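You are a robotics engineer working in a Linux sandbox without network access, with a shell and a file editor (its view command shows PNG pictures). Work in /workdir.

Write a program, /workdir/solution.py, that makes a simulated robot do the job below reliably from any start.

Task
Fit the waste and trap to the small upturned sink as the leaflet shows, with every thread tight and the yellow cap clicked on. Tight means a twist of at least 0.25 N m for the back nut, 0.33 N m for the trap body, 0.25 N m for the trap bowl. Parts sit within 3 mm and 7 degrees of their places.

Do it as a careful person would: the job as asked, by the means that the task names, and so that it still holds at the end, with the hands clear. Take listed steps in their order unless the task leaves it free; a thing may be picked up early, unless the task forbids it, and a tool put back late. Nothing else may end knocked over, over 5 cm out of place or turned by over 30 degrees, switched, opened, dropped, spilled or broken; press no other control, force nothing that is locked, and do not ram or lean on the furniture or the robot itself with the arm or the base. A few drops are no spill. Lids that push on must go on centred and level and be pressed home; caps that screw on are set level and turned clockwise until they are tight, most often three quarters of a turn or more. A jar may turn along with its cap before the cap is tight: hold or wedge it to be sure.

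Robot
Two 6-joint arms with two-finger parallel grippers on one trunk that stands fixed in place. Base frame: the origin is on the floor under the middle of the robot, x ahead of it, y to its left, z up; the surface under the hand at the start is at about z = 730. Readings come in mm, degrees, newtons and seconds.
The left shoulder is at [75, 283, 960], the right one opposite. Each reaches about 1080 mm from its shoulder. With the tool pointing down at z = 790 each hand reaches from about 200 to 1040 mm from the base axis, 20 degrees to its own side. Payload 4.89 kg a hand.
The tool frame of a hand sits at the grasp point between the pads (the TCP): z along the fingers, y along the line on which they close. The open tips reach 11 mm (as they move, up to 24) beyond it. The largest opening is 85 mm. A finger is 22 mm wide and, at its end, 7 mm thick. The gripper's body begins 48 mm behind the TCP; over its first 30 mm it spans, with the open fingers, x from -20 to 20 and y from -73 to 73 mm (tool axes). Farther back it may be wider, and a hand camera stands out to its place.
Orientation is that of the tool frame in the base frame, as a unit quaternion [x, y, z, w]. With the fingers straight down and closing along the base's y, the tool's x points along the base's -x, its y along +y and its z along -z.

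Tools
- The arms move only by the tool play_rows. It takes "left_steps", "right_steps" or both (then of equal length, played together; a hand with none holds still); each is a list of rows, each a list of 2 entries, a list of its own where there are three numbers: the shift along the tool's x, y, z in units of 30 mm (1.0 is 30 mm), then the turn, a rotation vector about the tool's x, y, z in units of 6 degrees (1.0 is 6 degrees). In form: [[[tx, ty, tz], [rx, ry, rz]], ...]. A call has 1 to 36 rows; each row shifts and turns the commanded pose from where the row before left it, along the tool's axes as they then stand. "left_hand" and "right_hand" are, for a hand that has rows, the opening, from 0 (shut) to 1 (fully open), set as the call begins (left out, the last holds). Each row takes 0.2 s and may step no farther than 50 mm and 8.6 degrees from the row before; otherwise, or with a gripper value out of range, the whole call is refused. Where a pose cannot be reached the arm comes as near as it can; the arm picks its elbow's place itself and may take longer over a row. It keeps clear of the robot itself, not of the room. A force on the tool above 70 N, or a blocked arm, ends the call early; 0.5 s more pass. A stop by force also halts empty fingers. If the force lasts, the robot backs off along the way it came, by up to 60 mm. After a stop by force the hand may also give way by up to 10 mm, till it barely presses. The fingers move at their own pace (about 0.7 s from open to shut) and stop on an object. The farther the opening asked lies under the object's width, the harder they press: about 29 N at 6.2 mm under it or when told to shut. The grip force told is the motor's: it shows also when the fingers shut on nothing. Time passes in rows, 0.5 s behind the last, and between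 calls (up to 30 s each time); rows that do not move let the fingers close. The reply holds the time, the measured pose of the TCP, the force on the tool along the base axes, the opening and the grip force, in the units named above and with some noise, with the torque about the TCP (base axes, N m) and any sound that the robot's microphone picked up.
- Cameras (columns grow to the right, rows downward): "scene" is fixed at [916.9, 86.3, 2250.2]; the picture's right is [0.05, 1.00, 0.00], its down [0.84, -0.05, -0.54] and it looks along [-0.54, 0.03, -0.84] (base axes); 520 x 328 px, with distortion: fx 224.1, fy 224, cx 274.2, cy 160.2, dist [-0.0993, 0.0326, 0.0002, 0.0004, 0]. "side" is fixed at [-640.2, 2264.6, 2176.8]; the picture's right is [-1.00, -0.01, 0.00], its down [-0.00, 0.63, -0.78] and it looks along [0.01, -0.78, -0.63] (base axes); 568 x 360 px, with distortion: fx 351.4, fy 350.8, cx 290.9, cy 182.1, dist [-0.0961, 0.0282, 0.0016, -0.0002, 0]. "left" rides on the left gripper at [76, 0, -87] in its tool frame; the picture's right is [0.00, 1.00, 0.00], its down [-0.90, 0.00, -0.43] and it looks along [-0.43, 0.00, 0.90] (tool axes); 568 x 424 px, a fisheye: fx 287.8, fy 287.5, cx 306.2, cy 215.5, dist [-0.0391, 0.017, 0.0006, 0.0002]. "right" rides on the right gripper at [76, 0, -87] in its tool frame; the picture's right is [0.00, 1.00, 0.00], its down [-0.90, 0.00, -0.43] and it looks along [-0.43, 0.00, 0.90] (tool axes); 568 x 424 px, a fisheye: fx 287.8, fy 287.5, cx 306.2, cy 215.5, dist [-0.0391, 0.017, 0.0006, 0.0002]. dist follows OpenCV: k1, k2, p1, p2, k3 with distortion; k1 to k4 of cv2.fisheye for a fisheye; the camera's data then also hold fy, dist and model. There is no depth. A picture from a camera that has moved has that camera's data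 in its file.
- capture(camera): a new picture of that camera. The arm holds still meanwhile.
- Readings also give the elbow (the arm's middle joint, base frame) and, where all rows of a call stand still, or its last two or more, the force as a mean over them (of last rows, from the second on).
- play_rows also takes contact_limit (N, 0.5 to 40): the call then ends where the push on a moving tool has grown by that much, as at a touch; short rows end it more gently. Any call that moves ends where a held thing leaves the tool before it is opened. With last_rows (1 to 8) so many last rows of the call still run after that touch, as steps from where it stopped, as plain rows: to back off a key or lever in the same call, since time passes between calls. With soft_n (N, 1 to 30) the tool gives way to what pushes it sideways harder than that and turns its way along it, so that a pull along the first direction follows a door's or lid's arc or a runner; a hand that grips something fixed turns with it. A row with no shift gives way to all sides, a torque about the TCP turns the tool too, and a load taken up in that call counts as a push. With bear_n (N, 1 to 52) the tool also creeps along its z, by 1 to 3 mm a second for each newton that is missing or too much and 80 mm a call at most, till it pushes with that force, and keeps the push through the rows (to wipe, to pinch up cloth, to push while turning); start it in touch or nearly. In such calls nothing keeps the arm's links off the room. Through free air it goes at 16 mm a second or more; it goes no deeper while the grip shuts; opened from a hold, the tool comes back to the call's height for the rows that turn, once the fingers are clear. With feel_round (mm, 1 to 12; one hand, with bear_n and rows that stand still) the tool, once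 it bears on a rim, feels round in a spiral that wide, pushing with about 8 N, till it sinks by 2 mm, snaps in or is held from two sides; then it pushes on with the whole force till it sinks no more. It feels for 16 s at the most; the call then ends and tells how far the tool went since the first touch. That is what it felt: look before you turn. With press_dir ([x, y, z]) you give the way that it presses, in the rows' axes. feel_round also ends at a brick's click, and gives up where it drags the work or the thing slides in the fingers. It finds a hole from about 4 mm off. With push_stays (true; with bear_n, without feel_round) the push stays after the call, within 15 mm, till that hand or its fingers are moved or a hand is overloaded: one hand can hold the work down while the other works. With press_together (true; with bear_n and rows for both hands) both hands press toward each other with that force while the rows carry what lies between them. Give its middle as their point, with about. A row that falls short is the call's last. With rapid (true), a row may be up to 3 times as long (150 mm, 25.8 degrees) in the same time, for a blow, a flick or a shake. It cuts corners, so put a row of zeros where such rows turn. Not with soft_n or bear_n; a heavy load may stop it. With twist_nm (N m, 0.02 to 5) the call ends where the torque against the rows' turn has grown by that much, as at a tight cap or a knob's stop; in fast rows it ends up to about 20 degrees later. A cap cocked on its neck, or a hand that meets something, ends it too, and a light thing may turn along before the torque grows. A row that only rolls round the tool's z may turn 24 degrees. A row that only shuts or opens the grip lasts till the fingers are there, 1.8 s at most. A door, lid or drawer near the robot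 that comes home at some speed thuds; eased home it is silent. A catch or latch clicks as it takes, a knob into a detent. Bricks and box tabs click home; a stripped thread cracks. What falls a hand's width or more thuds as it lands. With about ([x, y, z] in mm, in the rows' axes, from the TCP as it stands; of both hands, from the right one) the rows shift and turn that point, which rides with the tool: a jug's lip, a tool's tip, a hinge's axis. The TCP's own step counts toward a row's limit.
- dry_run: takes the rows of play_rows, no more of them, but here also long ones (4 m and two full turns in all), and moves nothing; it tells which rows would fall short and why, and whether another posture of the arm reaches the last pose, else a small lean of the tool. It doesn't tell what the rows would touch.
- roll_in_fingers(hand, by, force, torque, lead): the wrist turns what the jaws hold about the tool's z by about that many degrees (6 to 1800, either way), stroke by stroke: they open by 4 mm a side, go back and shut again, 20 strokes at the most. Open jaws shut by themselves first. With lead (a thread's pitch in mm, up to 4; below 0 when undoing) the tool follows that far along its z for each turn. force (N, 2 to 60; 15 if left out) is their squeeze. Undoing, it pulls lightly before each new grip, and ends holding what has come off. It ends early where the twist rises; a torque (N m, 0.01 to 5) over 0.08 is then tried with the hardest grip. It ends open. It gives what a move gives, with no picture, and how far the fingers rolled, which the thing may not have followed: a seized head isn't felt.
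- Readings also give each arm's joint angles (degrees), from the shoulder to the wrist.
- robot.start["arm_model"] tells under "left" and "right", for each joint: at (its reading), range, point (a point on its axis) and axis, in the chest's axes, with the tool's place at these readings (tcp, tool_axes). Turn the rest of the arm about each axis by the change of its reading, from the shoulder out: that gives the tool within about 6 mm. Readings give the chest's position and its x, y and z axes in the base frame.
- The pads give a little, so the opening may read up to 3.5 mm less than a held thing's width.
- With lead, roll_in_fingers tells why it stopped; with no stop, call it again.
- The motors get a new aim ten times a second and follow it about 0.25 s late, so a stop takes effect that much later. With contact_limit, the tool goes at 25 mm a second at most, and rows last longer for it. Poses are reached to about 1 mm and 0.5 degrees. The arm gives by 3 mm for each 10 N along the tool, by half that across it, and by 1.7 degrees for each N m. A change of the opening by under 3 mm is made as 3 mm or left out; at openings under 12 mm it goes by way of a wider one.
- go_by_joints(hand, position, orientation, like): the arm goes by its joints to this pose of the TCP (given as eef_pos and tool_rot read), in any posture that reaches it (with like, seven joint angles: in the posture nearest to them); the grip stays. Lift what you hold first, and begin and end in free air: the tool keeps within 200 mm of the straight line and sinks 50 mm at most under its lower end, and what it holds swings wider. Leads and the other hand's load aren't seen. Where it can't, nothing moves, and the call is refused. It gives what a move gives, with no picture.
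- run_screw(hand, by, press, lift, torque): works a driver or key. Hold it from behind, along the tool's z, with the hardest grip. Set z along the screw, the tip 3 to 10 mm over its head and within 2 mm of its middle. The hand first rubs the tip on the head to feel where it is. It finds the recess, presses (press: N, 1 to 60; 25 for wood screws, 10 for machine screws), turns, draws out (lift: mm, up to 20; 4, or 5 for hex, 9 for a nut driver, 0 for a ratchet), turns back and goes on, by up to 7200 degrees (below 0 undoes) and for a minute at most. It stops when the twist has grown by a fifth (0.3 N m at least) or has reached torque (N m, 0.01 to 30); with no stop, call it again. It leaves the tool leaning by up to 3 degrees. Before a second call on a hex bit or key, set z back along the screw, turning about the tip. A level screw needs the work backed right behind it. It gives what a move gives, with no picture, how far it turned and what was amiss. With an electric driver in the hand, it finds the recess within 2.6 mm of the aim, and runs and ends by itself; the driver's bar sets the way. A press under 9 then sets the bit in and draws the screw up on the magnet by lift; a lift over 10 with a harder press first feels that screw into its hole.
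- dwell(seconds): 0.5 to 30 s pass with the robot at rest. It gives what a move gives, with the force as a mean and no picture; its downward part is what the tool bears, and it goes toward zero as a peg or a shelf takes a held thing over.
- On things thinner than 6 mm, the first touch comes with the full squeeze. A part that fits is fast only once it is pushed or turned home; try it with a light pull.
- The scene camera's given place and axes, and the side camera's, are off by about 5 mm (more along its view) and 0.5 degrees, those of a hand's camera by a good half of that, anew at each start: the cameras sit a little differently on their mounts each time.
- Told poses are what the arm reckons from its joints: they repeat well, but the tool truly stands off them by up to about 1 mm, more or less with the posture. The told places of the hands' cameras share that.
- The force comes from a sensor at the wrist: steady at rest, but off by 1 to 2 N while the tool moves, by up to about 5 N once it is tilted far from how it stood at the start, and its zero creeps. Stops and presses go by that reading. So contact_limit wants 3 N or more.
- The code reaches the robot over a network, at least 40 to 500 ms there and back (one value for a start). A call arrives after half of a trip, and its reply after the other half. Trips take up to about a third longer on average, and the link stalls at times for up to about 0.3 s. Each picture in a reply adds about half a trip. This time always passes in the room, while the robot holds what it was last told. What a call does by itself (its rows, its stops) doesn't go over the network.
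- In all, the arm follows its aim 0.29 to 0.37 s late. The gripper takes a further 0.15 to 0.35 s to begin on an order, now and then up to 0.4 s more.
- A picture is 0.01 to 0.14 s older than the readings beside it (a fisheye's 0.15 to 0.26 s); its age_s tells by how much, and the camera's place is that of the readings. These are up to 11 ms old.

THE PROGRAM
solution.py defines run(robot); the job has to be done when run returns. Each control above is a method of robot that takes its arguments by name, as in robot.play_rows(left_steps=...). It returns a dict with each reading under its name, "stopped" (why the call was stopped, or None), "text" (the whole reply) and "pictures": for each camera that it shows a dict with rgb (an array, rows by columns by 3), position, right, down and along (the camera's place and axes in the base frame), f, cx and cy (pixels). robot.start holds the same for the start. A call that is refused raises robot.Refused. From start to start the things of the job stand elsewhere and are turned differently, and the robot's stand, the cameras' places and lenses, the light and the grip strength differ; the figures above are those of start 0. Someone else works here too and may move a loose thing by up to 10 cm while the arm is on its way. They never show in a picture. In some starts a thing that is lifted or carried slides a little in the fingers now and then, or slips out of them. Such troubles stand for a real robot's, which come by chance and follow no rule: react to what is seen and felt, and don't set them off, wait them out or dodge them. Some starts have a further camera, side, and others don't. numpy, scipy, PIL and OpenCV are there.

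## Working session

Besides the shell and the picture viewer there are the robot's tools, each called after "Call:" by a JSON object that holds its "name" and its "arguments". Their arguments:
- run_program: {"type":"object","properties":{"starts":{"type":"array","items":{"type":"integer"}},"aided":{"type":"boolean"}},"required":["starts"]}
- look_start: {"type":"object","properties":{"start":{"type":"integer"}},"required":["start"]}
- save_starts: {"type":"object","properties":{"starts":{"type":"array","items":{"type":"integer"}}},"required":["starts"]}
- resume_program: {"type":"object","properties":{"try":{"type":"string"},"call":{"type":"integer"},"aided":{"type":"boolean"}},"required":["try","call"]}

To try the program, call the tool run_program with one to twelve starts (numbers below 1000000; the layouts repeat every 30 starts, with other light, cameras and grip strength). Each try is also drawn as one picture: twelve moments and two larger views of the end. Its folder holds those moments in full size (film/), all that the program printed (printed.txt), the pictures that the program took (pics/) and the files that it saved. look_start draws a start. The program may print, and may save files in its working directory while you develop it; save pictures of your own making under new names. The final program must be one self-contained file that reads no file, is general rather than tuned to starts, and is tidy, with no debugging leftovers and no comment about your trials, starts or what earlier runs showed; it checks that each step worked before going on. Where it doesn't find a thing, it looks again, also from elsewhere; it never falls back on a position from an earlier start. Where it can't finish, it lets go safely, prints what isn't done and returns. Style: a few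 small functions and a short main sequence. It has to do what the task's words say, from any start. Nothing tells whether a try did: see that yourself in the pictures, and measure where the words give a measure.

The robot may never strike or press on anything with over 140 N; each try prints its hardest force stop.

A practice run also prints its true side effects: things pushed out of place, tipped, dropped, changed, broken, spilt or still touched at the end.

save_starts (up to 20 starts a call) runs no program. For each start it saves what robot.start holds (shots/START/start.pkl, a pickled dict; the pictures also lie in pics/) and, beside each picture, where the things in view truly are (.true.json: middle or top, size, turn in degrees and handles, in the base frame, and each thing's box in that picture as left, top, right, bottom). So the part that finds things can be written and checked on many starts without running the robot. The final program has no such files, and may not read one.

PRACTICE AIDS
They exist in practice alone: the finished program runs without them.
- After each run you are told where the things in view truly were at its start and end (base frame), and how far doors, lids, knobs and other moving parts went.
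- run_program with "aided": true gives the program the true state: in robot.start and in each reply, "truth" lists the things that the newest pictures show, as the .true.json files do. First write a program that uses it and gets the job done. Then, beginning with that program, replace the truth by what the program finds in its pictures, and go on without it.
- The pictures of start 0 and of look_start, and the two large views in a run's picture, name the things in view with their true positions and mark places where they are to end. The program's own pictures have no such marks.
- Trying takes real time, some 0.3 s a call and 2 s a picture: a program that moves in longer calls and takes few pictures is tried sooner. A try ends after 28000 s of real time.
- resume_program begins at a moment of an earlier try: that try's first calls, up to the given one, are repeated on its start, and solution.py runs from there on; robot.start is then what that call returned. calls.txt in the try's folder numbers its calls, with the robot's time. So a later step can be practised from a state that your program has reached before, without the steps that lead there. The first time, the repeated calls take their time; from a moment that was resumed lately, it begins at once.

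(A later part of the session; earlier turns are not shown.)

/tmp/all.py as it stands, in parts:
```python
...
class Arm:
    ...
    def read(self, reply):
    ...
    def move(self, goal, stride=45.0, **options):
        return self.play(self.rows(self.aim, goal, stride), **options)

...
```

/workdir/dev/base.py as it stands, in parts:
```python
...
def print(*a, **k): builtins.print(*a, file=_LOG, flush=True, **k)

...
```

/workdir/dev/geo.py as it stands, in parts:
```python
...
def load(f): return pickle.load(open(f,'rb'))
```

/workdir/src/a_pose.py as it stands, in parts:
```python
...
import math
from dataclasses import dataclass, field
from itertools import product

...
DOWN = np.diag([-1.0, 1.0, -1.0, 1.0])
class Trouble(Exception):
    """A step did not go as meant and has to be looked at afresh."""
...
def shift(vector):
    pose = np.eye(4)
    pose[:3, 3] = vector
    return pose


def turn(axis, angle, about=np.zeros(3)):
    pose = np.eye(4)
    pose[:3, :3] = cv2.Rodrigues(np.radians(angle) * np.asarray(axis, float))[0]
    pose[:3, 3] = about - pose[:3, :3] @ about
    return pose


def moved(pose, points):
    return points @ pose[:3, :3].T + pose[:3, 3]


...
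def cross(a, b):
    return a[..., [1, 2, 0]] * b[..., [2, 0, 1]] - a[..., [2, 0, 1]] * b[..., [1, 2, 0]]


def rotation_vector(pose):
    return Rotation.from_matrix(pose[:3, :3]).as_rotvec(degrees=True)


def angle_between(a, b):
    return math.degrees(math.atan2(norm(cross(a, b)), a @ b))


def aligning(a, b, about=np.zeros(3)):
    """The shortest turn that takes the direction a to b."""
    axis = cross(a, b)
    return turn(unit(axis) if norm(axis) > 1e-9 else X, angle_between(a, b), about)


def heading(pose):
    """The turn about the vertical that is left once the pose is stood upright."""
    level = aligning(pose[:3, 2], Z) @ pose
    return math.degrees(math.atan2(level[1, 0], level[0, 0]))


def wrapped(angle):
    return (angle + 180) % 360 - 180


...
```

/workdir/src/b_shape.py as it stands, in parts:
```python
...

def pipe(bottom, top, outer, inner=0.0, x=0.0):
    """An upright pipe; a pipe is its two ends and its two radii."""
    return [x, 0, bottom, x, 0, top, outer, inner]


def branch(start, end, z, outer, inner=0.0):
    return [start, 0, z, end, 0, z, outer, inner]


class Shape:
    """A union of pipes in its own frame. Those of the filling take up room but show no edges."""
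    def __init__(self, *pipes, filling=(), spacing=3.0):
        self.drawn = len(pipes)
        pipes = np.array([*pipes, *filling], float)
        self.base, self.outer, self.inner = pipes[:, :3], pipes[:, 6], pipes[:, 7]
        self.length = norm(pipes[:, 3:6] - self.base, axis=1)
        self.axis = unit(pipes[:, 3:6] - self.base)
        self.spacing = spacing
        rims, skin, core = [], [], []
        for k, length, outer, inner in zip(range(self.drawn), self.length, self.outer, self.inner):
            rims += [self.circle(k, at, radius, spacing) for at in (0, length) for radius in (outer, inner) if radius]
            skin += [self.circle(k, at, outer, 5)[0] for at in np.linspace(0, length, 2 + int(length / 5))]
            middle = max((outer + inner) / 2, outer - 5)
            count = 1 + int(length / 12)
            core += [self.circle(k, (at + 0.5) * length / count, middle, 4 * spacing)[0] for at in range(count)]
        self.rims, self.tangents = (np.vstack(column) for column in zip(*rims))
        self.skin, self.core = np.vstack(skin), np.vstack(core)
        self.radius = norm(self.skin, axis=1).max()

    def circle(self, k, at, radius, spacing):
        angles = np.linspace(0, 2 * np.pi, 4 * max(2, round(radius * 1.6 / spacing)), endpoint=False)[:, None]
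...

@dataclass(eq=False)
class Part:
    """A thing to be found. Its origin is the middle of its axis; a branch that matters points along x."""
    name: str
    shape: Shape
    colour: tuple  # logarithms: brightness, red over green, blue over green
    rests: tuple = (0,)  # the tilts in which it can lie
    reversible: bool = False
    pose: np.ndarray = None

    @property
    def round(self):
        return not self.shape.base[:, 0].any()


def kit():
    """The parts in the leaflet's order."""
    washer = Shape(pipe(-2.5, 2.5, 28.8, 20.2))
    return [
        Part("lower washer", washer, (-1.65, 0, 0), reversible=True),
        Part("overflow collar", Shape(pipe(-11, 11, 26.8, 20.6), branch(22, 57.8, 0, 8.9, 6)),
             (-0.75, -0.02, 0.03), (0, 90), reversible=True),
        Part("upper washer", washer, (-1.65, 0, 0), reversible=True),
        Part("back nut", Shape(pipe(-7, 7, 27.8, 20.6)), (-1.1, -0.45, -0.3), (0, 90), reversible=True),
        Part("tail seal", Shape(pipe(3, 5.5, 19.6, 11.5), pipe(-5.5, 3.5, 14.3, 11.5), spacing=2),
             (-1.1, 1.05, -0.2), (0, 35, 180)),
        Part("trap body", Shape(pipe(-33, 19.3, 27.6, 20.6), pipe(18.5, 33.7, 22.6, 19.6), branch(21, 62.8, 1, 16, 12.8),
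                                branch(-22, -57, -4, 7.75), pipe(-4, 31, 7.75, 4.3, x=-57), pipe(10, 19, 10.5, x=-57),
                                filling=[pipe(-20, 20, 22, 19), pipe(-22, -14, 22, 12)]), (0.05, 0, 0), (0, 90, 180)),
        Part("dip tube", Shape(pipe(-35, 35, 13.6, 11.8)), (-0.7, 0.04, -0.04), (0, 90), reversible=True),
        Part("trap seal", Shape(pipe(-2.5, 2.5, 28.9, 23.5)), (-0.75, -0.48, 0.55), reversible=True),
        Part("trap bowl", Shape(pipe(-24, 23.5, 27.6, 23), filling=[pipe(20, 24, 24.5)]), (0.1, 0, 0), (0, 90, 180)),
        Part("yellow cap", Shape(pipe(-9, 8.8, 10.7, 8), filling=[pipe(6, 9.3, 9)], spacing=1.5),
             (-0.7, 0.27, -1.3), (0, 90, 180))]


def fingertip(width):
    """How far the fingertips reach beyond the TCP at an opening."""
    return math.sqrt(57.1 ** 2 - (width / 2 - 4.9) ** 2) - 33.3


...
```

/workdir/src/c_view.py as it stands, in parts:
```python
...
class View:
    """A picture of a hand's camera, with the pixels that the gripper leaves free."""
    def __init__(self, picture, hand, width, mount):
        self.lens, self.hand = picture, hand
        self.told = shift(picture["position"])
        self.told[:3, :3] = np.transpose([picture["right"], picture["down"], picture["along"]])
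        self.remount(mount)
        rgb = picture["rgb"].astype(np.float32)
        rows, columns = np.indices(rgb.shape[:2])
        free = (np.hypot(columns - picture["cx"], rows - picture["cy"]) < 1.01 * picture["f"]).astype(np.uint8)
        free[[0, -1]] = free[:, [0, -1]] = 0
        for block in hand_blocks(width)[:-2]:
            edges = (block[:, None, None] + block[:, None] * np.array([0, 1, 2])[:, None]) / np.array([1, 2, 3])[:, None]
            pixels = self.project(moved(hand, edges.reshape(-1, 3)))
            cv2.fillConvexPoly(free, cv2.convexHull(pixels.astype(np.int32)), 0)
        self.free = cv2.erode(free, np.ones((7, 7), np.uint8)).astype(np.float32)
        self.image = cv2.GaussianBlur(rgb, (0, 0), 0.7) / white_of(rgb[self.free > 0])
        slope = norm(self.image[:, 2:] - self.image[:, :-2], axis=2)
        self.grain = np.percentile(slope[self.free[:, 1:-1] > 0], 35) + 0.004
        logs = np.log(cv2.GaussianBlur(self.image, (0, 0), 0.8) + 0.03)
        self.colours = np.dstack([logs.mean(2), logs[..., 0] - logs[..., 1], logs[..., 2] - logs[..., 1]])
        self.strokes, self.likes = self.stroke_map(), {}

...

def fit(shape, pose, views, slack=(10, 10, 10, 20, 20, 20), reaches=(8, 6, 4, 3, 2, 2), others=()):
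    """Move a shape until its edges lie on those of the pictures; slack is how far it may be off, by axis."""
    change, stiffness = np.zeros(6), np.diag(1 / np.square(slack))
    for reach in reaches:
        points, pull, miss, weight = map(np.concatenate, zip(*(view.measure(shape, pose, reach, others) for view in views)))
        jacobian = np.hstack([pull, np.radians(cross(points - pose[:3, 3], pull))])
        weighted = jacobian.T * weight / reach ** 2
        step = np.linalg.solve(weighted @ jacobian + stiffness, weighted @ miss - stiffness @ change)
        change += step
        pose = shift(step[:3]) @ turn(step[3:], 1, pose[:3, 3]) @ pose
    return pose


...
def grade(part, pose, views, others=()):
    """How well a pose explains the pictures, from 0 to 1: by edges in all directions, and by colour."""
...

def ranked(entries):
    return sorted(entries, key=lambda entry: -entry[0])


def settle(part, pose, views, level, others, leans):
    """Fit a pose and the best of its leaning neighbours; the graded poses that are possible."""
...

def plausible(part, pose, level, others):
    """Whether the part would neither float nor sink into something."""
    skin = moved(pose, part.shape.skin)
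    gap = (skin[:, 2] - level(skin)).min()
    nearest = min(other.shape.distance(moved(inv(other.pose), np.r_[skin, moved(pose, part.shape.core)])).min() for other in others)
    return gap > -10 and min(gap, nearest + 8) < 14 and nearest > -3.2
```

```bash
cd /workdir; for i in 6 7 8 9 10 11 13 14 15 16; do echo "#### e$i"; cat dev/e$i.py; done | cut -c1-230
```

```text
#### e6
def run(robot):
    st = dict(robot.start)
    L, R = Arm(robot, 'left', st), Arm(robot, 'right', st)
    N = ('back nut', 'small upturned sink')
    L.cp[2] -= 1.4
    def back(deg):
        L.go(L.cp + [0, 0, 1.0]); L.still(1, hand=66); show(L, 'opened'); L.roll(-deg, per=24); L.sync(); show(L, 'back'); L.still(1, hand=45); show(L, 'regrip', *N)
    back(230)
    extra(L.roll(320, per=24, dz=2.5 * 320 / 360 + 1)); show(L, 'r', *N)
    back(320)
    extra(L.roll(320, per=24, dz=2.5 * 320 / 360 + 1)); show(L, 'r', *N)
    back(320)
    extra(L.roll(150, per=24, dz=2)); show(L, 'r', *N)
    L.go(L.cp - [0, 0, 5]); show(L, 'press', *N)
    for i in range(16):
        extra(L.roll(8, per=4)); show(L, 'r', *N)
        if L.T[2] > 0.8: break
    for i in range(3):
        extra(L.upd(robot.dwell(seconds=0.5))); show(L, '  d')
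    for i in range(8):
        extra(L.roll(-3, per=3)); show(L, 'undo', *N)
#### e7
def run(robot):
    st = dict(robot.start)
    L = Arm(robot, 'left', st)
    L.cR = DOWN.copy()
    rng = np.random.default_rng(0)
    def err(tag):
        print(tag, round(st['time_s'],1), np.round(L.p - L.cp, 2), np.round(Rot.from_matrix(L.R @ L.cR.T).as_rotvec(degrees=True), 2), L.F, L.T, L.w)
    L.go([450, 100, 1000]); err('big'); L.still(1); err(' st'); L.still(3); err(' st')
    for i in range(8):
        L.go(L.cp + rng.normal(0, 1.0, 3)); err('tiny')
    for i in range(5):
        L.go(np.array([450, 100, 1000]) + rng.normal(0, 40.0, 3), rotz(rng.uniform(-90, 90)) @ DOWN); err('mid'); L.still(1); err(' st')
    L.go([450, 100, 1000], DOWN)
    for i in range(4):
        L.go(L.cp - [0, 0, 15], step=5, contact_limit=5); err('slow')
    for w in (60, 57, 56, 55, 54, 50, 56, 56, 30, 27, 10, 0, 85):
        L.still(1, hand=w); err(f'w{w}')
    for t in (30, 60, 90):
        L.go([450, 100, 1050], roty(-t) @ DOWN); err(f'tilt{t}')
    print(robot.dry_run(left_steps=[[[0, 0, 30], [0, 0, 0]]]))
    print(robot.dry_run(left_steps=[[[0, 0, 1], [0, 0, 0]]]))
    print(robot.dry_run(left_steps=[[[0, 0, 0], [0, 0, 40]]]))
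    print([a for a in dir(robot) if not a.startswith('_')])
#### e8
def run(robot):
    st = dict(robot.start)
    L, R = Arm(robot, 'left', st), Arm(robot, 'right', st)
    S = np.array([421.3, -115, 0.])
    L.go(L.cp + [0, 0, 2]); L.still(1, hand=70); L.go(L.cp + [0, 0, 70]); L.sync()
    L.go(S + [60, 150, 950], rotz(-100) @ DOWN); L.go(S + [100, 160, 900], DOWN); L.pic('a')
    c = np.array([567, 50, 0.])
    precise(L, c + [0, 0, 800], DOWN); L.still(1, hand=52)
    L.go(c + [0, 0, 744 + tip(37)], step=15); L.pic('s0')
    for w in (36, 33, 30, 20):
        L.still(1, hand=w); show(L, 'seal', 'tail seal'); L.pic(f's{w}')
    L.still(1, hand=33); show(L, 'seal', 'tail seal')
    L.go(c + [0, 0, 930]); precise(L, S + [0, 0, 918], DOWN); L.pic('seal'); show(L, 'over', 'tail seal')
    L.go(S + [0, 0, 900], step=4, contact_limit=4); show(L, 'down', 'tail seal')
    L.still(1, hand=52); L.go(S + [0, 0, 950]); show(L, 'away', 'tail seal'); L.pic('seal2')
    L.go(S + [0, 330, 1000]); view(L, S + [0, 0, 900], 300, 75, -70, 'obs0')
    N = ('trap body', 'tail seal', 'small upturned sink')
    c = np.array([320.3, -342.7, 0.])
    R.go(R.cp + [0, -50, 80]); R.go(c + [0, 0, 950], rotz(45) @ DOWN); R.pic('b')
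    Rt = rotz(90) @ DOWN
    precise(R, c + [0, 0, 850], Rt); R.still(1, hand=72); R.go(c + [0, 0, 740 + 28 + tip(54)], step=20)
    R.still(1, hand=40); show(R, 'body', *N)
    R.go(c + [0, 0, 960]); precise(R, S + [0, 0, 945], Rt); R.pic('body'); L.pic('obs1'); show(R, 'over', *N)
    R.go(S + [0, 0, 905], step=4, contact_limit=6); show(R, 'down', *N); L.pic('obs2')
    for k in range(6):
        for i in range(3):
            R.roll(60, per=12, dz=0.45 + (2 if i == 0 else 0), twist_nm=0.3); show(R, 'r', *N)
            if st['stopped']: return
        z = R.p[2]
        R.go(R.cp + [0, 0, 2]); R.still(1, hand=70); R.go(R.cp + [0, 0, 44]); R.roll(-180, per=24); precise(R, S + [0, 0, z + 20]); R.go(S + [0, 0, z]); R.still(1, hand=40)
#### e9
def run(robot):
    st = dict(robot.start)
    L, R = Arm(robot, 'left', st), Arm(robot, 'right', st)
    S = np.array([421.3, -115, 0.])
    c = np.array([567, 50, 0.])
    L.cR = DOWN.copy()
    L.go(c + [0, 0, 744 + tip(30)])
    L.still(1, hand=27); show(L, 'seal', 'tail seal')
    L.go(L.cp + [0, 0, 30], step=15); L.pic('up');  show(L, 'up', 'tail seal')
    L.go(c + [0, 0, 930]); precise(L, S + [0, 0, 918], DOWN); L.pic('seal'); show(L, 'over', 'tail seal')
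    L.go(S + [0, 0, 900], step=4, contact_limit=4); L.pic('down'); show(L, 'down', 'tail seal')
    L.still(1, hand=52); L.pic('open'); show(L, 'open', 'tail seal')
    L.go(S + [0, 0, 950]); L.pic('seal2'); show(L, 'away', 'tail seal')
    L.still(1, hand=28); L.go(S + [0, 0, 915]); L.go(S + [0, 0, 900], step=2, contact_limit=4); show(L, 'touch', 'tail seal')
    L.still(3, bear_n=15); show(L, 'press', 'tail seal')
    L.go(S + [0, 0, 950]); L.pic('seal3'); show(L, 'away', 'tail seal')
#### e10
def run(robot):
    st = dict(robot.start)
    L, R = Arm(robot, 'left', st), Arm(robot, 'right', st)
    S = np.array([421.3, -115, 0.])
    L.go(S + [0, 330, 1000]); view(L, S + [0, 0, 900], 300, 75, -70, 'obs0')
    N = ('trap body', 'tail seal', 'small upturned sink')
    c = np.array([320.3, -342.7, 0.])
    R.go(R.cp + [0, -50, 80]); R.go(c + [0, 0, 950], rotz(45) @ DOWN); R.pic('b')
    Rt = rotz(90) @ DOWN
    precise(R, c + [0, 0, 850], Rt); R.still(1, hand=72); R.go(c + [0, 0, 740 + 36 + tip(54)], step=20)
    R.still(1, hand=40); show(R, 'body', *N)
    R.go(c + [0, 0, 970]); precise(R, S + [0, 0, 955], Rt); R.pic('body'); L.pic('obs1'); show(R, 'over', *N)
    R.go(S + [0, 0, 915], step=4, contact_limit=6); show(R, 'down', *N); L.pic('obs2')
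    R.still(2, bear_n=8); show(R, 'bear', *N)
    for k in range(6):
        if k < 5:
            R.roll(180, per=18, twist_nm=0.3, bear_n=8); show(R, 'r', *N)
            if st['stopped']: return
        else:
            R.roll(150, per=18, twist_nm=0.3, bear_n=15); show(R, 'r', *N)
            return
        z = R.p[2]
        R.go(R.cp + [0, 0, 1]); R.still(1, hand=70); R.go(R.cp + [0, 0, 36]); R.roll(-180, per=24); precise(R, S + [0, 0, z + 20]); R.go(S + [0, 0, z]); R.still(1, hand=40)
#### e11
def run(robot):
    st = dict(robot.start)
    L, R = Arm(robot, 'left', st), Arm(robot, 'right', st)
    S = np.array([421.3, -115, 0.])
    N = ('trap body', 'small upturned sink')
    R.roll(18, per=6, bear_n=18); show(R, 'r', *N)
    for k in range(12):
        R.roll(3, per=3, bear_n=18); show(R, 'r', *N)
        if abs(R.T[2]) > 0.5: break
    R.still(2, bear_n=1); show(R, 'r', *N)
    R.still(1, hand=70); R.go(R.cp + [0, 0, 60]); show(R, 'up', *N); R.pic('top'); L.pic('obs1')
    N = ('trap body', 'dip tube', 'small upturned sink')
    Rt = rotz(0) @ DOWN
    R.go(S + [0, 0, 1020], Rt); R.go(R.cp + [0, 0, 60]); R.pic('top2')
    c = np.array([552, -394, 0.])
    R.go(c + [0, 0, 950], rotz(30) @ DOWN); R.pic('tube0')
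    precise(R, c + [0, 0, 860], Rt); R.still(1, hand=50); R.go(c + [0, 0, 810 - 18 + tip(27)], step=20)
    R.still(1, hand=15); show(R, 'tube', *N)
    R.go(c + [0, 0, 1030]); precise(R, S + [0, 0, 1025], Rt); R.pic('tube'); L.pic('obs2'); show(R, 'over', *N)
    R.go(S + [0, 0, 950], step=4, contact_limit=4); show(R, 'down', *N); L.pic('obs3')
    for b in (4, 8, 15, 25):
        R.still(4, bear_n=b); show(R, f'bear{b}', *N)
    R.still(2, bear_n=1); R.still(1, hand=50); R.go(R.cp + [0, 0, 60]); show(R, 'up', *N); L.pic('obs4'); R.pic('top3')
#### e13
def run(robot):
    st = dict(robot.start)
    L, R = Arm(robot, 'left', st), Arm(robot, 'right', st)
    N = ('trap seal',)
    Rt = rotz(12) @ DOWN
    def where(): return np.array([x for x in st['truth'] if x['name'] == 'trap seal'][0]['centre']) * [1, 1, 0]
    for w in (52, 48, 42, 35):
        c = where()
        precise(R, c + [0, 0, 790], Rt); R.still(1, hand=66)
        R.go(c + [0, 0, 740 + tip(54)]); R.still(1, hand=54)
        R.go(c + [0, 0, 739.5 + tip(w)], hand=w); R.still(1); show(R, f'-- sq {w}', *N)
        for dz in (2, 3, 3):
            R.go(R.cp + [0, 0, dz], step=10); show(R, 'lift', *N)
        R.upd(robot.dwell(seconds=3)); show(R, 'dwell', *N); R.pic(f'w{w}')
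        R.still(1, hand=66); show(R, 'open', *N)
    for w in (85, 70, 55, 40, 25, 0):
        c = np.array([380, -310, 0.])
        R.go(c + [0, 0, 780], rotz(90) @ DOWN); R.still(1, hand=w); R.go(c + [0, 0, 745], step=3, contact_limit=3); R.still(3, bear_n=4); show(R, f'touch {w} {R.p[2]-740:.1f} {tip(R.w):.1f}')
#### e14
def run(robot):
    st = dict(robot.start)
    L, R = Arm(robot, 'left', st), Arm(robot, 'right', st)
    S = np.array([421.3, -114.7, 0.])
    N = ('trap seal', 'trap body', 'dip tube')
    Rt = rotz(90-14) @ DOWN
    c = np.array([520, -300, 0.])
    R.go(c + [0, 0, 1000], Rt); precise(R, S + [0, 0, 1000], Rt); R.pic('ts_over'); L.pic('obs1'); show(R, 'over', *N)
    R.go(S + [0, 0, 960.5 + 23.2], step=8); R.pic('ts_over2'); show(R, 'over2', *N)
    for i, w in enumerate((32, 37, 43, 50, 60)):
        R.still(1, hand=w); show(R, f'w{w}', *N); R.pic(f'o{i}')
    R.go(R.cp + [0, 0, 30]); show(R, 'up', *N); L.pic('obs3'); R.pic('top3')
#### e15
def run(robot):
    st = dict(robot.start)
    L, R = Arm(robot, 'left', st), Arm(robot, 'right', st)
    S = np.array([421.2, -114.7, 0.])
    N = ('trap seal',)
    for yaw in (76, 16, 136):
        Rt = rotz(yaw) @ DOWN
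        precise(R, S + [0, 0, 965], Rt); R.still(1, hand=49)
        R.go(S + [0, 0, 940], step=4, contact_limit=4); show(R, f'press {yaw}', *N)
        R.still(2, bear_n=5); show(R, f'bear', *N)
    R.go(S + [0, 0, 1030]); L.pic('obs0')
    Rt = rotz(76) @ DOWN
    N = ('trap body', 'trap bowl', 'small upturned sink')
    c = np.array([428, -466, 0.])
    R.go(c + [0, 0, 1000], Rt); precise(R, c + [0, 0, 830], Rt); R.still(1, hand=75); R.pic('bowl0')
    R.go(c + [0, 0, 778 - 22 + tip(56)], step=20); R.still(1, hand=42); show(R, 'bowl', *N)
    R.go(c + [0, 0, 1030]); precise(R, S + [0, 0, 1020], Rt); R.pic('bowl_over'); L.pic('obs4'); show(R, 'over', *N)
    R.go(S + [0, 0, 960], step=4, contact_limit=5); show(R, 'down', *N); L.pic('obs5')
    R.still(2, bear_n=8); show(R, 'bear', *N)
    for k in range(4):
        R.roll(260, per=24, bear_n=8); show(R, 'r', *N)
        if k == 3: break
        z = R.p[2]
        R.go(R.cp + [0, 0, 1], hand=66); R.roll(-260, per=24); precise(R, S + [0, 0, z]); R.still(1, hand=42)
    z = R.p[2]
    R.go(R.cp + [0, 0, 1], hand=66); R.roll(-200, per=24); precise(R, S + [0, 0, z]); R.still(1, hand=42)
    for k in range(20):
        R.roll(4, per=4, bear_n=15); show(R, 'r', *N)
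        if abs(R.T[2]) > 0.36: break
    R.still(2, bear_n=1); R.still(1, hand=70); R.go(R.cp + [0, 0, 60]); show(R, 'up', *N); L.pic('obs6')
    N = ('trap body', 'blanking cap', 'small upturned sink')
    c = np.array([393, -368, 0.])
    R.go(c + [0, 0, 1000], Rt); precise(R, c + [0, 0, 800], Rt); R.still(1, hand=45); R.pic('cap0')
    R.go(c + [0, 0, 746 + tip(22)], step=20); R.still(1, hand=10); show(R, 'cap', *N)
    a = np.radians(76); P = S + 57 * np.array([np.cos(a), np.sin(a), 0])
    Rt = rotz(76-180) @ DOWN
    R.go(c + [0, 0, 1080]);  R.go(c + [0, 0, 1080], rotz(0) @ DOWN); R.go(P + [0, 0, 1080], Rt); precise(R, P + [0, 0, 975], Rt); R.pic('cap_over'); L.pic('obs7'); show(R, 'over', *N)
#### e16
def run(robot):
    st = dict(robot.start)
    L, R = Arm(robot, 'left', st), Arm(robot, 'right', st)
    N = ('trap body', 'blanking cap', 'small upturned sink')
    P = R.p * [1, 1, 0]
    rep = R.go(P + [0, 0, 940], step=3, contact_limit=3); show(R, 'down', *N); extra(rep); R.pic('c0')
    for b in (4, 8, 12, 16, 22, 28):
        rep = R.still(4, bear_n=b); show(R, f'bear{b}', *N); extra(rep)
    R.still(2, bear_n=1); R.pic('c1')
    for i in range(3):
        R.go(R.cp + [0, 0, 0.7]); show(R, 'pull', *N)
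    R.go(R.cp - [0, 0, 2.1]); R.still(4, bear_n=20); R.still(2, bear_n=1)
    R.still(1, hand=40); R.go(R.cp + [0, 0, 70]); show(R, 'up', *N); L.pic('obs'); R.pic('c2')
```

View /workdir/start0/pics/000_scene.png

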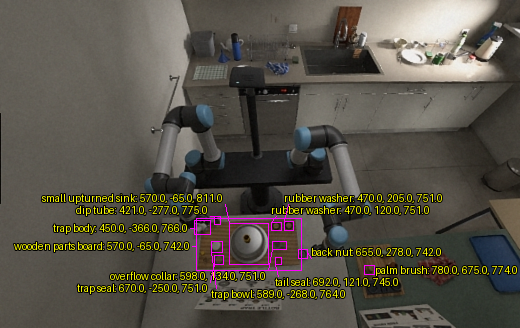

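```bash
cd /workdir; cat > /tmp/t.py <<'E'
import re
L=open('tab.txt').read().split('== ')[1:]
for blk in L:
    lines=blk.split('\n'); n=lines[0].split()[0]
    D={}
    for l in lines[1:]:
        m=re.match(r'\s+(.+?)\s+\[(.*?)\] \[(.*?)\] (\S+) (\S+)',l)
        if m: D.setdefault(m[1],[]).append(([float(v) for v in m[2].split(',')],float(m[4]),int(m[5])))
    S=D['small upturned sink'][0][0]
    out=f"{n:>2} S{int(S[0])},{int(S[1])}"
    for k,a in (('overflow collar','col'),('back nut','nut'),('tail seal','ts'),('trap body','B'),('dip tube','tu'),('trap bowl','bo'),('blanking cap','cap')):
        if k not in D: out+=f" {a} ?"; continue
        c,y,t=D[k][0]
        out+=f" {a} {int(c[0]-S[0])},{int(c[1]-S[1])}"+(f",{int(c[2])}t{t}" if t>2 else "")+(f"y{int(y)}" if a in('B','col') or (t>60 and t<120) else "")
    print(out)
E
python3 /tmp/t.py
```

```text
 0 S570,-65 col 28,199y71 nut 85,343,742t12 ts 122,186 B -120,-301,766t90y-36 tu -149,-212 bo 19,-203 cap 57,-292
 1 S620,35 col 11,185y0 nut -57,361 ts 145,196 B -145,-298,766t90y-90 tu 133,-272 bo 24,-269 cap -50,-318
 2 S470,-65 col 11,185y0 nut 19,348,742t11 ts 101,185 B -100,-224y-90 tu -117,-371,744t90y-180 bo 5,-185 cap 41,-337
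 3 S570,-65 col 21,203y-88 nut 63,316 ts 91,179 B -113,-206,767t90y-180 tu 182,-75,754t72y-20 bo 1,-306 cap 67,-319
 4 S420,35 col 11,185y0 nut 34,306 ts 108,197 B -20,-321,766t89y102 tu 121,-314 bo -158,-221,762t20 cap 47,-355
 5 S520,-15 col 11,185y0 nut 13,327,745t18 ts 132,186 B -83,-352,760t103y4 tu 147,-278 bo 106,-354 cap 14,-244
 6 S570,35 col 11,185y0 nut 92,315 ts 132,224 B -110,-223,767t90y-157 tu 24,-315 bo -14,-205 cap 73,-343
 7 S470,35 col 14,185y-159 nut 45,306 ts 146,221 B -123,-218,767t90y61 tu 186,-280,744t90y-97 bo 5,-185 cap -22,-358,739t180
 8 S620,35 col 5,230y164 nut 19,323,746t20 ts 119,189 B -165,-292,763t77y69 tu 90,-310 bo 30,-319 cap 35,-240
 9 S470,-65 col 52,218y114 nut 38,310 ts 155,201,743t40 B -71,-199,767t90y-38 tu 188,-48,744t90y-90 bo 127,-343,759t12 cap 52,-344
10 S620,35 col 39,207y32 nut -11,324,746t20 ts 127,180 B -115,-289,767t90y144 tu 185,-394,744t90y-106 bo 22,-345,759t12 cap -21,-201
11 S420,-115 col 11,185y0 nut 27,278 ts 147,165 B -100,-225y-90 tu 132,-279 bo 8,-351 cap -27,-253
12 S570,-15 col 11,185y0 nut 51,284 ts 143,179 B 155,-360,757t90y172 tu -77,-381,744t90y-179 bo 17,-291 cap 175,-88
13 S420,-15 col 11,185y0 nut -70,354 ts 118,207 B -99,-330,765t72y150 tu 75,-314 bo -105,-185 cap 170,-98,741t90y96
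14 S570,-65 col 68,225y-95 nut -81,348 ts 139,226 B -100,-225y-90 tu 118,-352 bo 28,-216 cap -117,-358,739t180
15 S570,35 col 11,185y0 nut 1,365 ts 106,188 B -100,-225y-90 tu -97,-382,744t90y-2 bo 24,-347,759t11 cap 192,-231,739t180
16 S620,35 col 11,185y0 nut -58,364 ts 143,170 B -149,-187,766t90y-17 tu -34,-357 bo 5,-185 cap 55,-356,739t180
17 S520,-115 col 11,185y0 nut 73,270 ts 115,172 B -134,-196,766t90y12 tu 144,-262 bo 5,-185 cap 67,-344
18 S620,-15 col 26,183y0 nut -52,350 ts 105,184 B -100,-225y-90 tu 23,-358 bo -58,-345,759t12 cap -1,-225
19 S420,35 col 11,185y0 nut -72,359 ts 136,212 B -151,-241,766t90y-88 tu 53,-268 bo 164,-276,761t16 cap 118,-340
20 S420,-65 col 11,185y0 nut 5,360 ts 100,187 B -167,-253,763t78y107 tu 3,-194 bo 2,-359 cap -35,-267
21 S470,-65 col -10,233y-18 nut 71,343,743t12 ts 111,176 B -162,-219,764t74y55 tu -63,-311 bo 168,-274,760t14 cap 4,-197
22 S520,35 col 11,185y0 nut 63,294 ts 136,230 B -106,-221,767t90y83 tu -28,-360,744t90y-180 bo 5,-185 cap 114,-340
23 S470,-65 col 19,192y134 nut 68,330,744t16 ts 130,225 B -133,-183,766t90y-21 tu 64,-338 bo -96,-302 cap 132,-307
24 S620,-115 col 63,198y-18 nut 51,350 ts 148,199 B -28,-354,760t102y8 tu -69,-200 bo 20,-243 cap -110,-341,741t90y174
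25 S470,35 col 11,185y0 nut 12,327,745t18 ts 117,215 B -118,-249,767t90y-123 tu -37,-179 bo 37,-355 cap 130,-314
26 S570,35 col 11,185y0 nut 89,314 ts 105,230 B -83,-250,767t90y-139 tu 183,-21,753t74y96 bo 116,-349,759t11 cap 3,-183
27 S520,35 col 66,204y-90 nut 44,329,745t17 ts 127,176 B -89,-304,767t90y-39 tu 126,-319 bo -17,-183 cap 5,-334,741t90y-155
28 S470,35 col 22,200y17 nut 45,357 ts 144,171 B -133,-311,766t90y120 tu -26,-372,744t90y176 bo -30,-187 cap -34,-280
29 S570,35 col 34,221y71 nut -18,369 ts 105,230 B -117,-229,767t90y87 tu -37,-362,744t90y3 bo 161,-281,762t18 cap -21,-314
```

```bash
cd /workdir; cp -r src /tmp/src_old; python3 - <<'E'
import re
s=open('src/a_pose.py').read()
s=s.replace("from dataclasses import dataclass, field\nfrom itertools import product","from dataclasses import dataclass, replace\nfrom functools import lru_cache\nfrom itertools import product")
s=s.rstrip('\n')+'''


def raised(pose, rise):
    return shift(Z * rise) @ pose


def tilt_of(pose):
    return angle_between(pose[:3, 2], Z)


def ranked(entries):
    return sorted(entries, key=lambda entry: -entry[0])
'''
open('src/a_pose.py','w').write(s)

s=open('src/b_shape.py').read()
s=s.replace('''def pipe(bottom, top, outer, inner=0.0, x=0.0):
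    """An upright pipe; a pipe is its two ends and its two radii."""
    return [x, 0, bottom, x, 0, top, outer, inner]''','''def pipe(bottom, top, outer, inner=0.0, x=0.0, y=0.0):
    """An upright pipe; a pipe is its two ends and its two radii."""
    return [x, y, bottom, x, y, top, outer, inner]''')
s=s.replace('''        self.radius = norm(self.skin, axis=1).max()
''','''        self.radius = norm(self.skin, axis=1).max()
        self.bound = (norm(self.base, axis=1) + self.length + self.outer).max()
''')
i=s.index('@dataclass(eq=False)')
s=s[:i]+'''@dataclass(eq=False)
class Part:
    """A thing on the bench. Its origin is the middle of its axis; a branch that matters points along x."""
    name: str
    shape: Shape
    colour: tuple = (0, 0, 0)  # logarithms: brightness, red over green, blue over green
    rests: tuple = (0,)  # the tilts in which it can lie
    reversible: bool = False
    seat: float = 0  # its height, when fitted, over the top of the sink's tail
    entry: float = 0  # how far over its seat it is set down
    tips: float = 0  # how far up its axis the fingertips go
    shut: float = 0  # the opening that holds it
    soft: bool = False
    torque: float = 0  # the twist that its thread is given, N m
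    press: float = 0  # the opening with which the fingertips press it home
    pose: np.ndarray = None
    fast: bool = False

    @property
    def round(self):
        return not self.shape.base[:, 0].any()

    def across(self, z):
        """Its outer diameter near a height on its axis."""
        radii = norm(self.shape.skin[:, :2], axis=1)
        return 2 * radii[(abs(self.shape.skin[:, 2] - z) < 7.5) & (radii < self.shape.outer[0] + 0.1)].max()


def kit():
    """The parts in the leaflet's order."""
    washer = Part("lower washer", Shape(pipe(-2.5, 2.5, 28.8, 20.2)), (-1.65, 0, 0), reversible=True,
                  seat=-62.5, entry=2.5, tips=-4.5, shut=54, press=43)
    body = Shape(pipe(-33, 19.3, 27.6, 20.6), pipe(18.5, 33.7, 22.6, 19.6), branch(21, 62.8, 1, 16, 12.8),
                 branch(-22, -57, -4, 7.75), pipe(-4, 31, 7.75, 4.3, x=-57), pipe(10, 19, 10.5, x=-57),
                 filling=[pipe(-20, 20, 22, 19), pipe(-22, -14, 22, 12)])
    return [
        washer,
        Part("overflow collar", Shape(pipe(-11, 11, 26.8, 20.6), branch(22, 57.8, 0, 8.9, 6)), (-0.75, -0.02, 0.03),
             (0, 90), True, seat=-48.6, tips=-5, shut=46, press=43),
        replace(washer, name="upper washer", seat=-35, entry=0),
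        Part("back nut", Shape(pipe(-7, 7, 27.8, 20.6)), (-1.1, -0.45, -0.3), (0, 90), True,
             seat=-25.3, entry=7.5, tips=-4, shut=45, torque=0.42),
        Part("tail seal", Shape(pipe(3, 5.5, 19.6, 11.5), pipe(-5.5, 3.5, 14.3, 11.5), spacing=2), (-1.1, 1.05, -0.2),
             (0, 35, 180), seat=-2.5, entry=4, tips=-1.5, shut=22, soft=True, press=28),
        Part("trap body", body, (0.05, 0, 0), (0, 90, 180), seat=21, entry=7.5, tips=3, shut=40, torque=0.5),
        Part("dip tube", Shape(pipe(-35, 35, 13.6, 11.8)), (-0.7, 0.04, -0.04), (0, 90), True,
             seat=43, tips=17, shut=15, press=20),
        Part("trap seal", Shape(pipe(-2.5, 2.5, 28.9, 23.5)), (-0.75, -0.48, 0.55), reversible=True,
             seat=42, entry=38.5, tips=-4.5, shut=24, soft=True, press=49),
        Part("trap bowl", Shape(pipe(-24, 23.5, 27.6, 23), filling=[pipe(20, 24, 24.5)]), (0.1, 0, 0), (0, 90, 180),
             seat=69, entry=6, tips=1.5, shut=42, torque=0.36),
        Part("yellow cap", Shape(pipe(-9, 8.8, 10.7, 8), filling=[pipe(6, 9.3, 9)], spacing=1.5), (-0.7, 0.27, -1.3),
             (0, 90, 180), seat=48, entry=1, tips=-3, shut=10)]


def fingertip(width):
    """How far the fingertips reach beyond the TCP at an opening."""
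    return math.sqrt(57.1 ** 2 - (width / 2 - 4.9) ** 2) - 33.3


def hand_blocks(width):
    """The gripper as blocks, each given by its eight corners in the tool frame; the last three are out of sight."""
    half, tip = width / 2, fingertip(width)
    finger = [(11, (half, half + 7, tip), (half, half + 7, tip - 38)),
              (8, (half + 7, half + 13, tip - 6), (half + 7, half + 13, tip - 38)),
              (19.5, (half, half + 31, tip - 40), (half - 2, half + 31, tip - 55)),
              (14, (half + 17, half + 31, tip - 50), (52, 70, -88)),
              (19.5, (half - 2, half + 12, tip - 48), (6, 22, -80))]
    blocks = [[[x, side * y, z] for *ys, z in ends for y in ys for x in (-reach, reach)]
              for reach, *ends in finger for side in (-1, 1)]
    for xs, reach, zs in (((-20, 20), 42, (-48, -100)), ((-38, 38), 38, (-97, -200)),
                          ((-55, -30), 16, (-82, -122)), ((62, 98), 15, (-80, -115))):
        blocks.append([[x, y, z] for z in zs for y in (-reach, reach) for x in xs])
    return np.array(blocks, float)


@lru_cache(None)
def hand_points(width):
    """Points all through the gripper, the closer together the nearer its tips."""
    points = []
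    for corners in hand_blocks(width).reshape(-1, 2, 2, 2, 3):
        spacing = 5.5 - min(corners[..., 2].max(), 0) / 4.5
        sides = (norm(np.diff(corners, axis=k), axis=-1).max() for k in range(3))
        shares = (np.linspace([1, 0], [0, 1], 1 + math.ceil(side / spacing)) for side in sides)
        points.append(np.einsum("ai,bj,ck,ijkx->abcx", *shares, corners).reshape(-1, 3))
    return np.vstack(points)
'''
open('src/b_shape.py','w').write(s)

s=open('src/c_view.py').read()
s=s.replace("hand_blocks(width)[:-2]","hand_blocks(width)[:-3]")
s=s.replace('''def ranked(entries):
    return sorted(entries, key=lambda entry: -entry[0])


''','')
s=s.replace('''reaches=(8, 6, 4, 3, 2, 2), others=()):
    """Move a shape until its edges lie on those of the pictures; slack is how far it may be off, by axis."""
    change, stiffness = np.zeros(6), np.diag(1 / np.square(slack))
''','''reaches=(8, 6, 4, 3, 2, 2), others=(), frame=DOWN):
    """Move a shape until its edges lie on those of the pictures; slack is how far it may be off in the frame's axes."""
    axes = np.kron(np.eye(2), frame[:3, :3])
    change, stiffness = np.zeros(6), axes / np.square(slack) @ axes.T
''')
s=s.replace('''def plausible(''','''def polish(part, pose, views, others):
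    """Fit again from close by, since an edge can be taken for its neighbour."""
    starts = [shift(step) @ pose for step in np.r_[np.eye(3), -np.eye(3)] * 2.5]
    fitted = [pose] + [fit(part.shape, start, views, reaches=(3, 3, 2, 2), others=others) for start in starts]
    return ranked((grade(part, one, views, others), one) for one in fitted)[0]


def plausible(''')
open('src/c_view.py','w').write(s)
E
cat > src/d_arm.py <<'E'


# ---------------------------------------------------------------- arms

WRIST_RANGE = 168


def line(start, goal, stride=45.0, roll_near=0):
    """Poses along the straight line, a row apart, with the roll about the fingers taken nearest to a given one."""
    change = inv(start) @ goal
    lean, way = rotation_vector(aligning(Z, change[:3, 2])), (goal - start)[:3, 3]
    roll = roll_near + wrapped(heading(change) - roll_near)
    count = max(1, math.ceil(max(norm(way) / stride, (norm(lean) + abs(roll)) / 8.2)))
    return [shift(way * k / count) @ start @ turn(lean, k / count) @ turn(Z, roll * k / count) for k in range(1, count + 1)]


class Arm:
    """One arm: its readings, its kinematics and its moves."""

    def __init__(self, robot, side):
        self.robot, self.side = robot, side
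        self.outward = 1 if side == "left" else -1
        self.model = {key: np.array(value) for key, value in robot.start["arm_model"][side].items()}
        self.chest = shift(robot.start["chest position"])
        self.wrist_sense = round(self.model["axis"][6] @ self.model["tool_axes"][2])
        self.mount, self.bias = np.eye(4), np.zeros(3)
        self.load, self.heard = None, ""
        self.read(robot.start)
        self.aim = self.pose

    def read(self, reply):
        self.pose = shift(reply[self.side + "_eef_pos"] - self.bias)
        self.pose[:3, :3] = Rotation.from_quat(reply[self.side + "_tool_rot"]).as_matrix()
        self.torque = reply[self.side + "_ft_torque"][2]
        self.width = reply[self.side + "_grip_width"]
        self.joints = np.array(reply[self.side + "_joint angles"])
        self.heard += "".join(row for row in reply["text"].splitlines() if "heard" in row)

    def chain(self, joints):
        """The tool's pose, and a point on each joint with its axis, at these joint angles."""
        link, points, axes = self.chest, [], []
        for point, axis, change in zip(self.model["point"], self.model["axis"], joints - self.model["at"]):
            points.append(moved(link, point))
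            axes.append(link[:3, :3] @ axis)
            link = link @ turn(axis, change, point)
        tool = shift(self.model["tcp"])
        tool[:3, :3] = self.model["tool_axes"].T
        return link @ tool, np.array(points), np.array(axes)

    def solve(self, goal):
        """The joint angles that reach a pose, or None."""
        joints = self.model["at"].copy()
        for _ in range(40):
            tool, points, axes = self.chain(joints)
            spin = np.radians(rotation_vector(goal @ inv(tool)))
            error = np.r_[(goal[:3, 3] - tool[:3, 3]) / 300, spin]
            if norm(error) < 2e-3:
                joints[6] = wrapped(joints[6])
                low, high = self.model["range"][:6].T
                inside = np.all((joints[:6] >= np.minimum(low + 4, 0)) & (joints[:6] <= np.maximum(high - 4, 0)))
                return joints if inside and joints[3] > 20 and abs(joints[6]) < WRIST_RANGE else None
            jacobian = np.hstack([cross(axes, tool[:3, 3] - points) / 300, axes]).T
            step = np.degrees(np.linalg.solve(jacobian.T @ jacobian + 1e-3 * np.eye(7), jacobian.T @ error))
            step[:6] /= max(1, abs(step[:6]).max() / 20)
            joints += step
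        return None

    def winding(self, joints):
        """How far the wrist can still turn clockwise."""
        return WRIST_RANGE - self.wrist_sense * joints[6]

    def follow(self, poses, opening=None, **options):
        """Go through poses, a row each, and tell whether a limit that was asked for ended the move."""
        for first in range(0, len(poses), 36):
            ends = poses[first:first + 36]
            steps = [inv(before) @ after for before, after in zip([self.aim] + ends, ends)]
            call = {self.side + "_steps": [[(step[:3, 3] / 30).tolist(), (rotation_vector(step) / 6).tolist()] for step in steps]}
            if opening is not None and first == 0:
                call[self.side + "_hand"] = float(np.clip(opening / 85, 0, 1))
            reply = self.robot.play_rows(**call, **options)
            self.read(reply)
            stopped = reply["stopped"]
            self.aim = self.pose if stopped or "bear_n" in options else ends[-1]
            if stopped and "asked" not in stopped and "feel_round" not in options:
                raise Trouble(stopped)
            if stopped:
                return True
        return False

    def stay(self, opening=None, rows=1, **options):
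        return self.follow([self.aim] * rows, opening, **options)

    def reach(self, poses, opening=None):
        """Follow poses through free air and come to rest at the last."""
        self.follow(poses + poses[-1:], opening)
        self.aim = self.pose
        if norm((self.pose - poses[-1])[:3, 3]) > 8 or norm(rotation_vector(inv(self.pose) @ poses[-1])) > 6:
            raise Trouble("the %s arm fell short" % self.side)

    def touch(self, goal, force=4):
        """Go gently toward a pose and tell whether something was met."""
        return self.follow(line(self.aim, goal, 5), contact_limit=force)

    def twist(self, centre, angle, pace, **options):
        """Turn clockwise about an upright axis, and tell whether a limit ended it."""
        calls = max(1, math.ceil(abs(angle) / pace / 36))
        angles = np.linspace(0, angle / calls, 1 + max(1, math.ceil(abs(angle) / calls / pace)))[1:]
        return any(self.follow([turn(Z, -part, centre) @ self.aim for part in angles], **options) for _ in range(calls))

    def look(self):
        picture = dict(self.robot.capture(camera=self.side)["pictures"][self.side])
        picture["position"] = picture["position"] - self.bias
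        return View(picture, self.pose, self.width, self.mount)
E
python3 - <<'E'
import pickle,numpy as np
np.set_printoptions(precision=1,suppress=True,linewidth=200)
s=pickle.load(open('/workdir/shots/0/start.pkl','rb'))
m=s['arm_model']['right']
for k in m: print(k,np.array(m[k]).tolist())
print(type(s['pictures']['left']['position']),type(s['left_eef_pos']))
E
```

```text
at [-1.17, -1.14, 0.0, 98.01, 96.82, 90.0, -1.14]
range [[-170.0, 170.0], [-95.0, 112.0], [0.0, 0.0], [2.0, 164.0], [-66.0, 273.0], [-170.0, 170.0], [-175.0, 175.0]]
point [[60.0, -420.0, 0.0], [62.8, -282.0, 0.0], [62.8, -282.0, 0.0], [51.7, -412.8, 424.9], [440.8, -420.8, 378.0], [443.4, -293.8, 378.0], [543.3, -295.8, 278.0]]
axis [[0.0, 0.0, 1.0], [0.0203, 0.9998, 0.0], [0.0, 0.0, 0.0], [0.0203, 0.9998, 0.0], [-0.0203, -0.9998, 0.0], [-0.9998, 0.0203, 0.0007], [-0.0007, 0.0, -1.0]]
slides [False, False, False, False, False, False, False]
tcp [543.2, -295.8, 135.9]
tool_axes [[-1.0, 0.0005, 0.0007], [0.0005, 1.0, 0.0], [-0.0007, 0.0, -1.0]]
<class 'numpy.ndarray'> <class 'list'>
```

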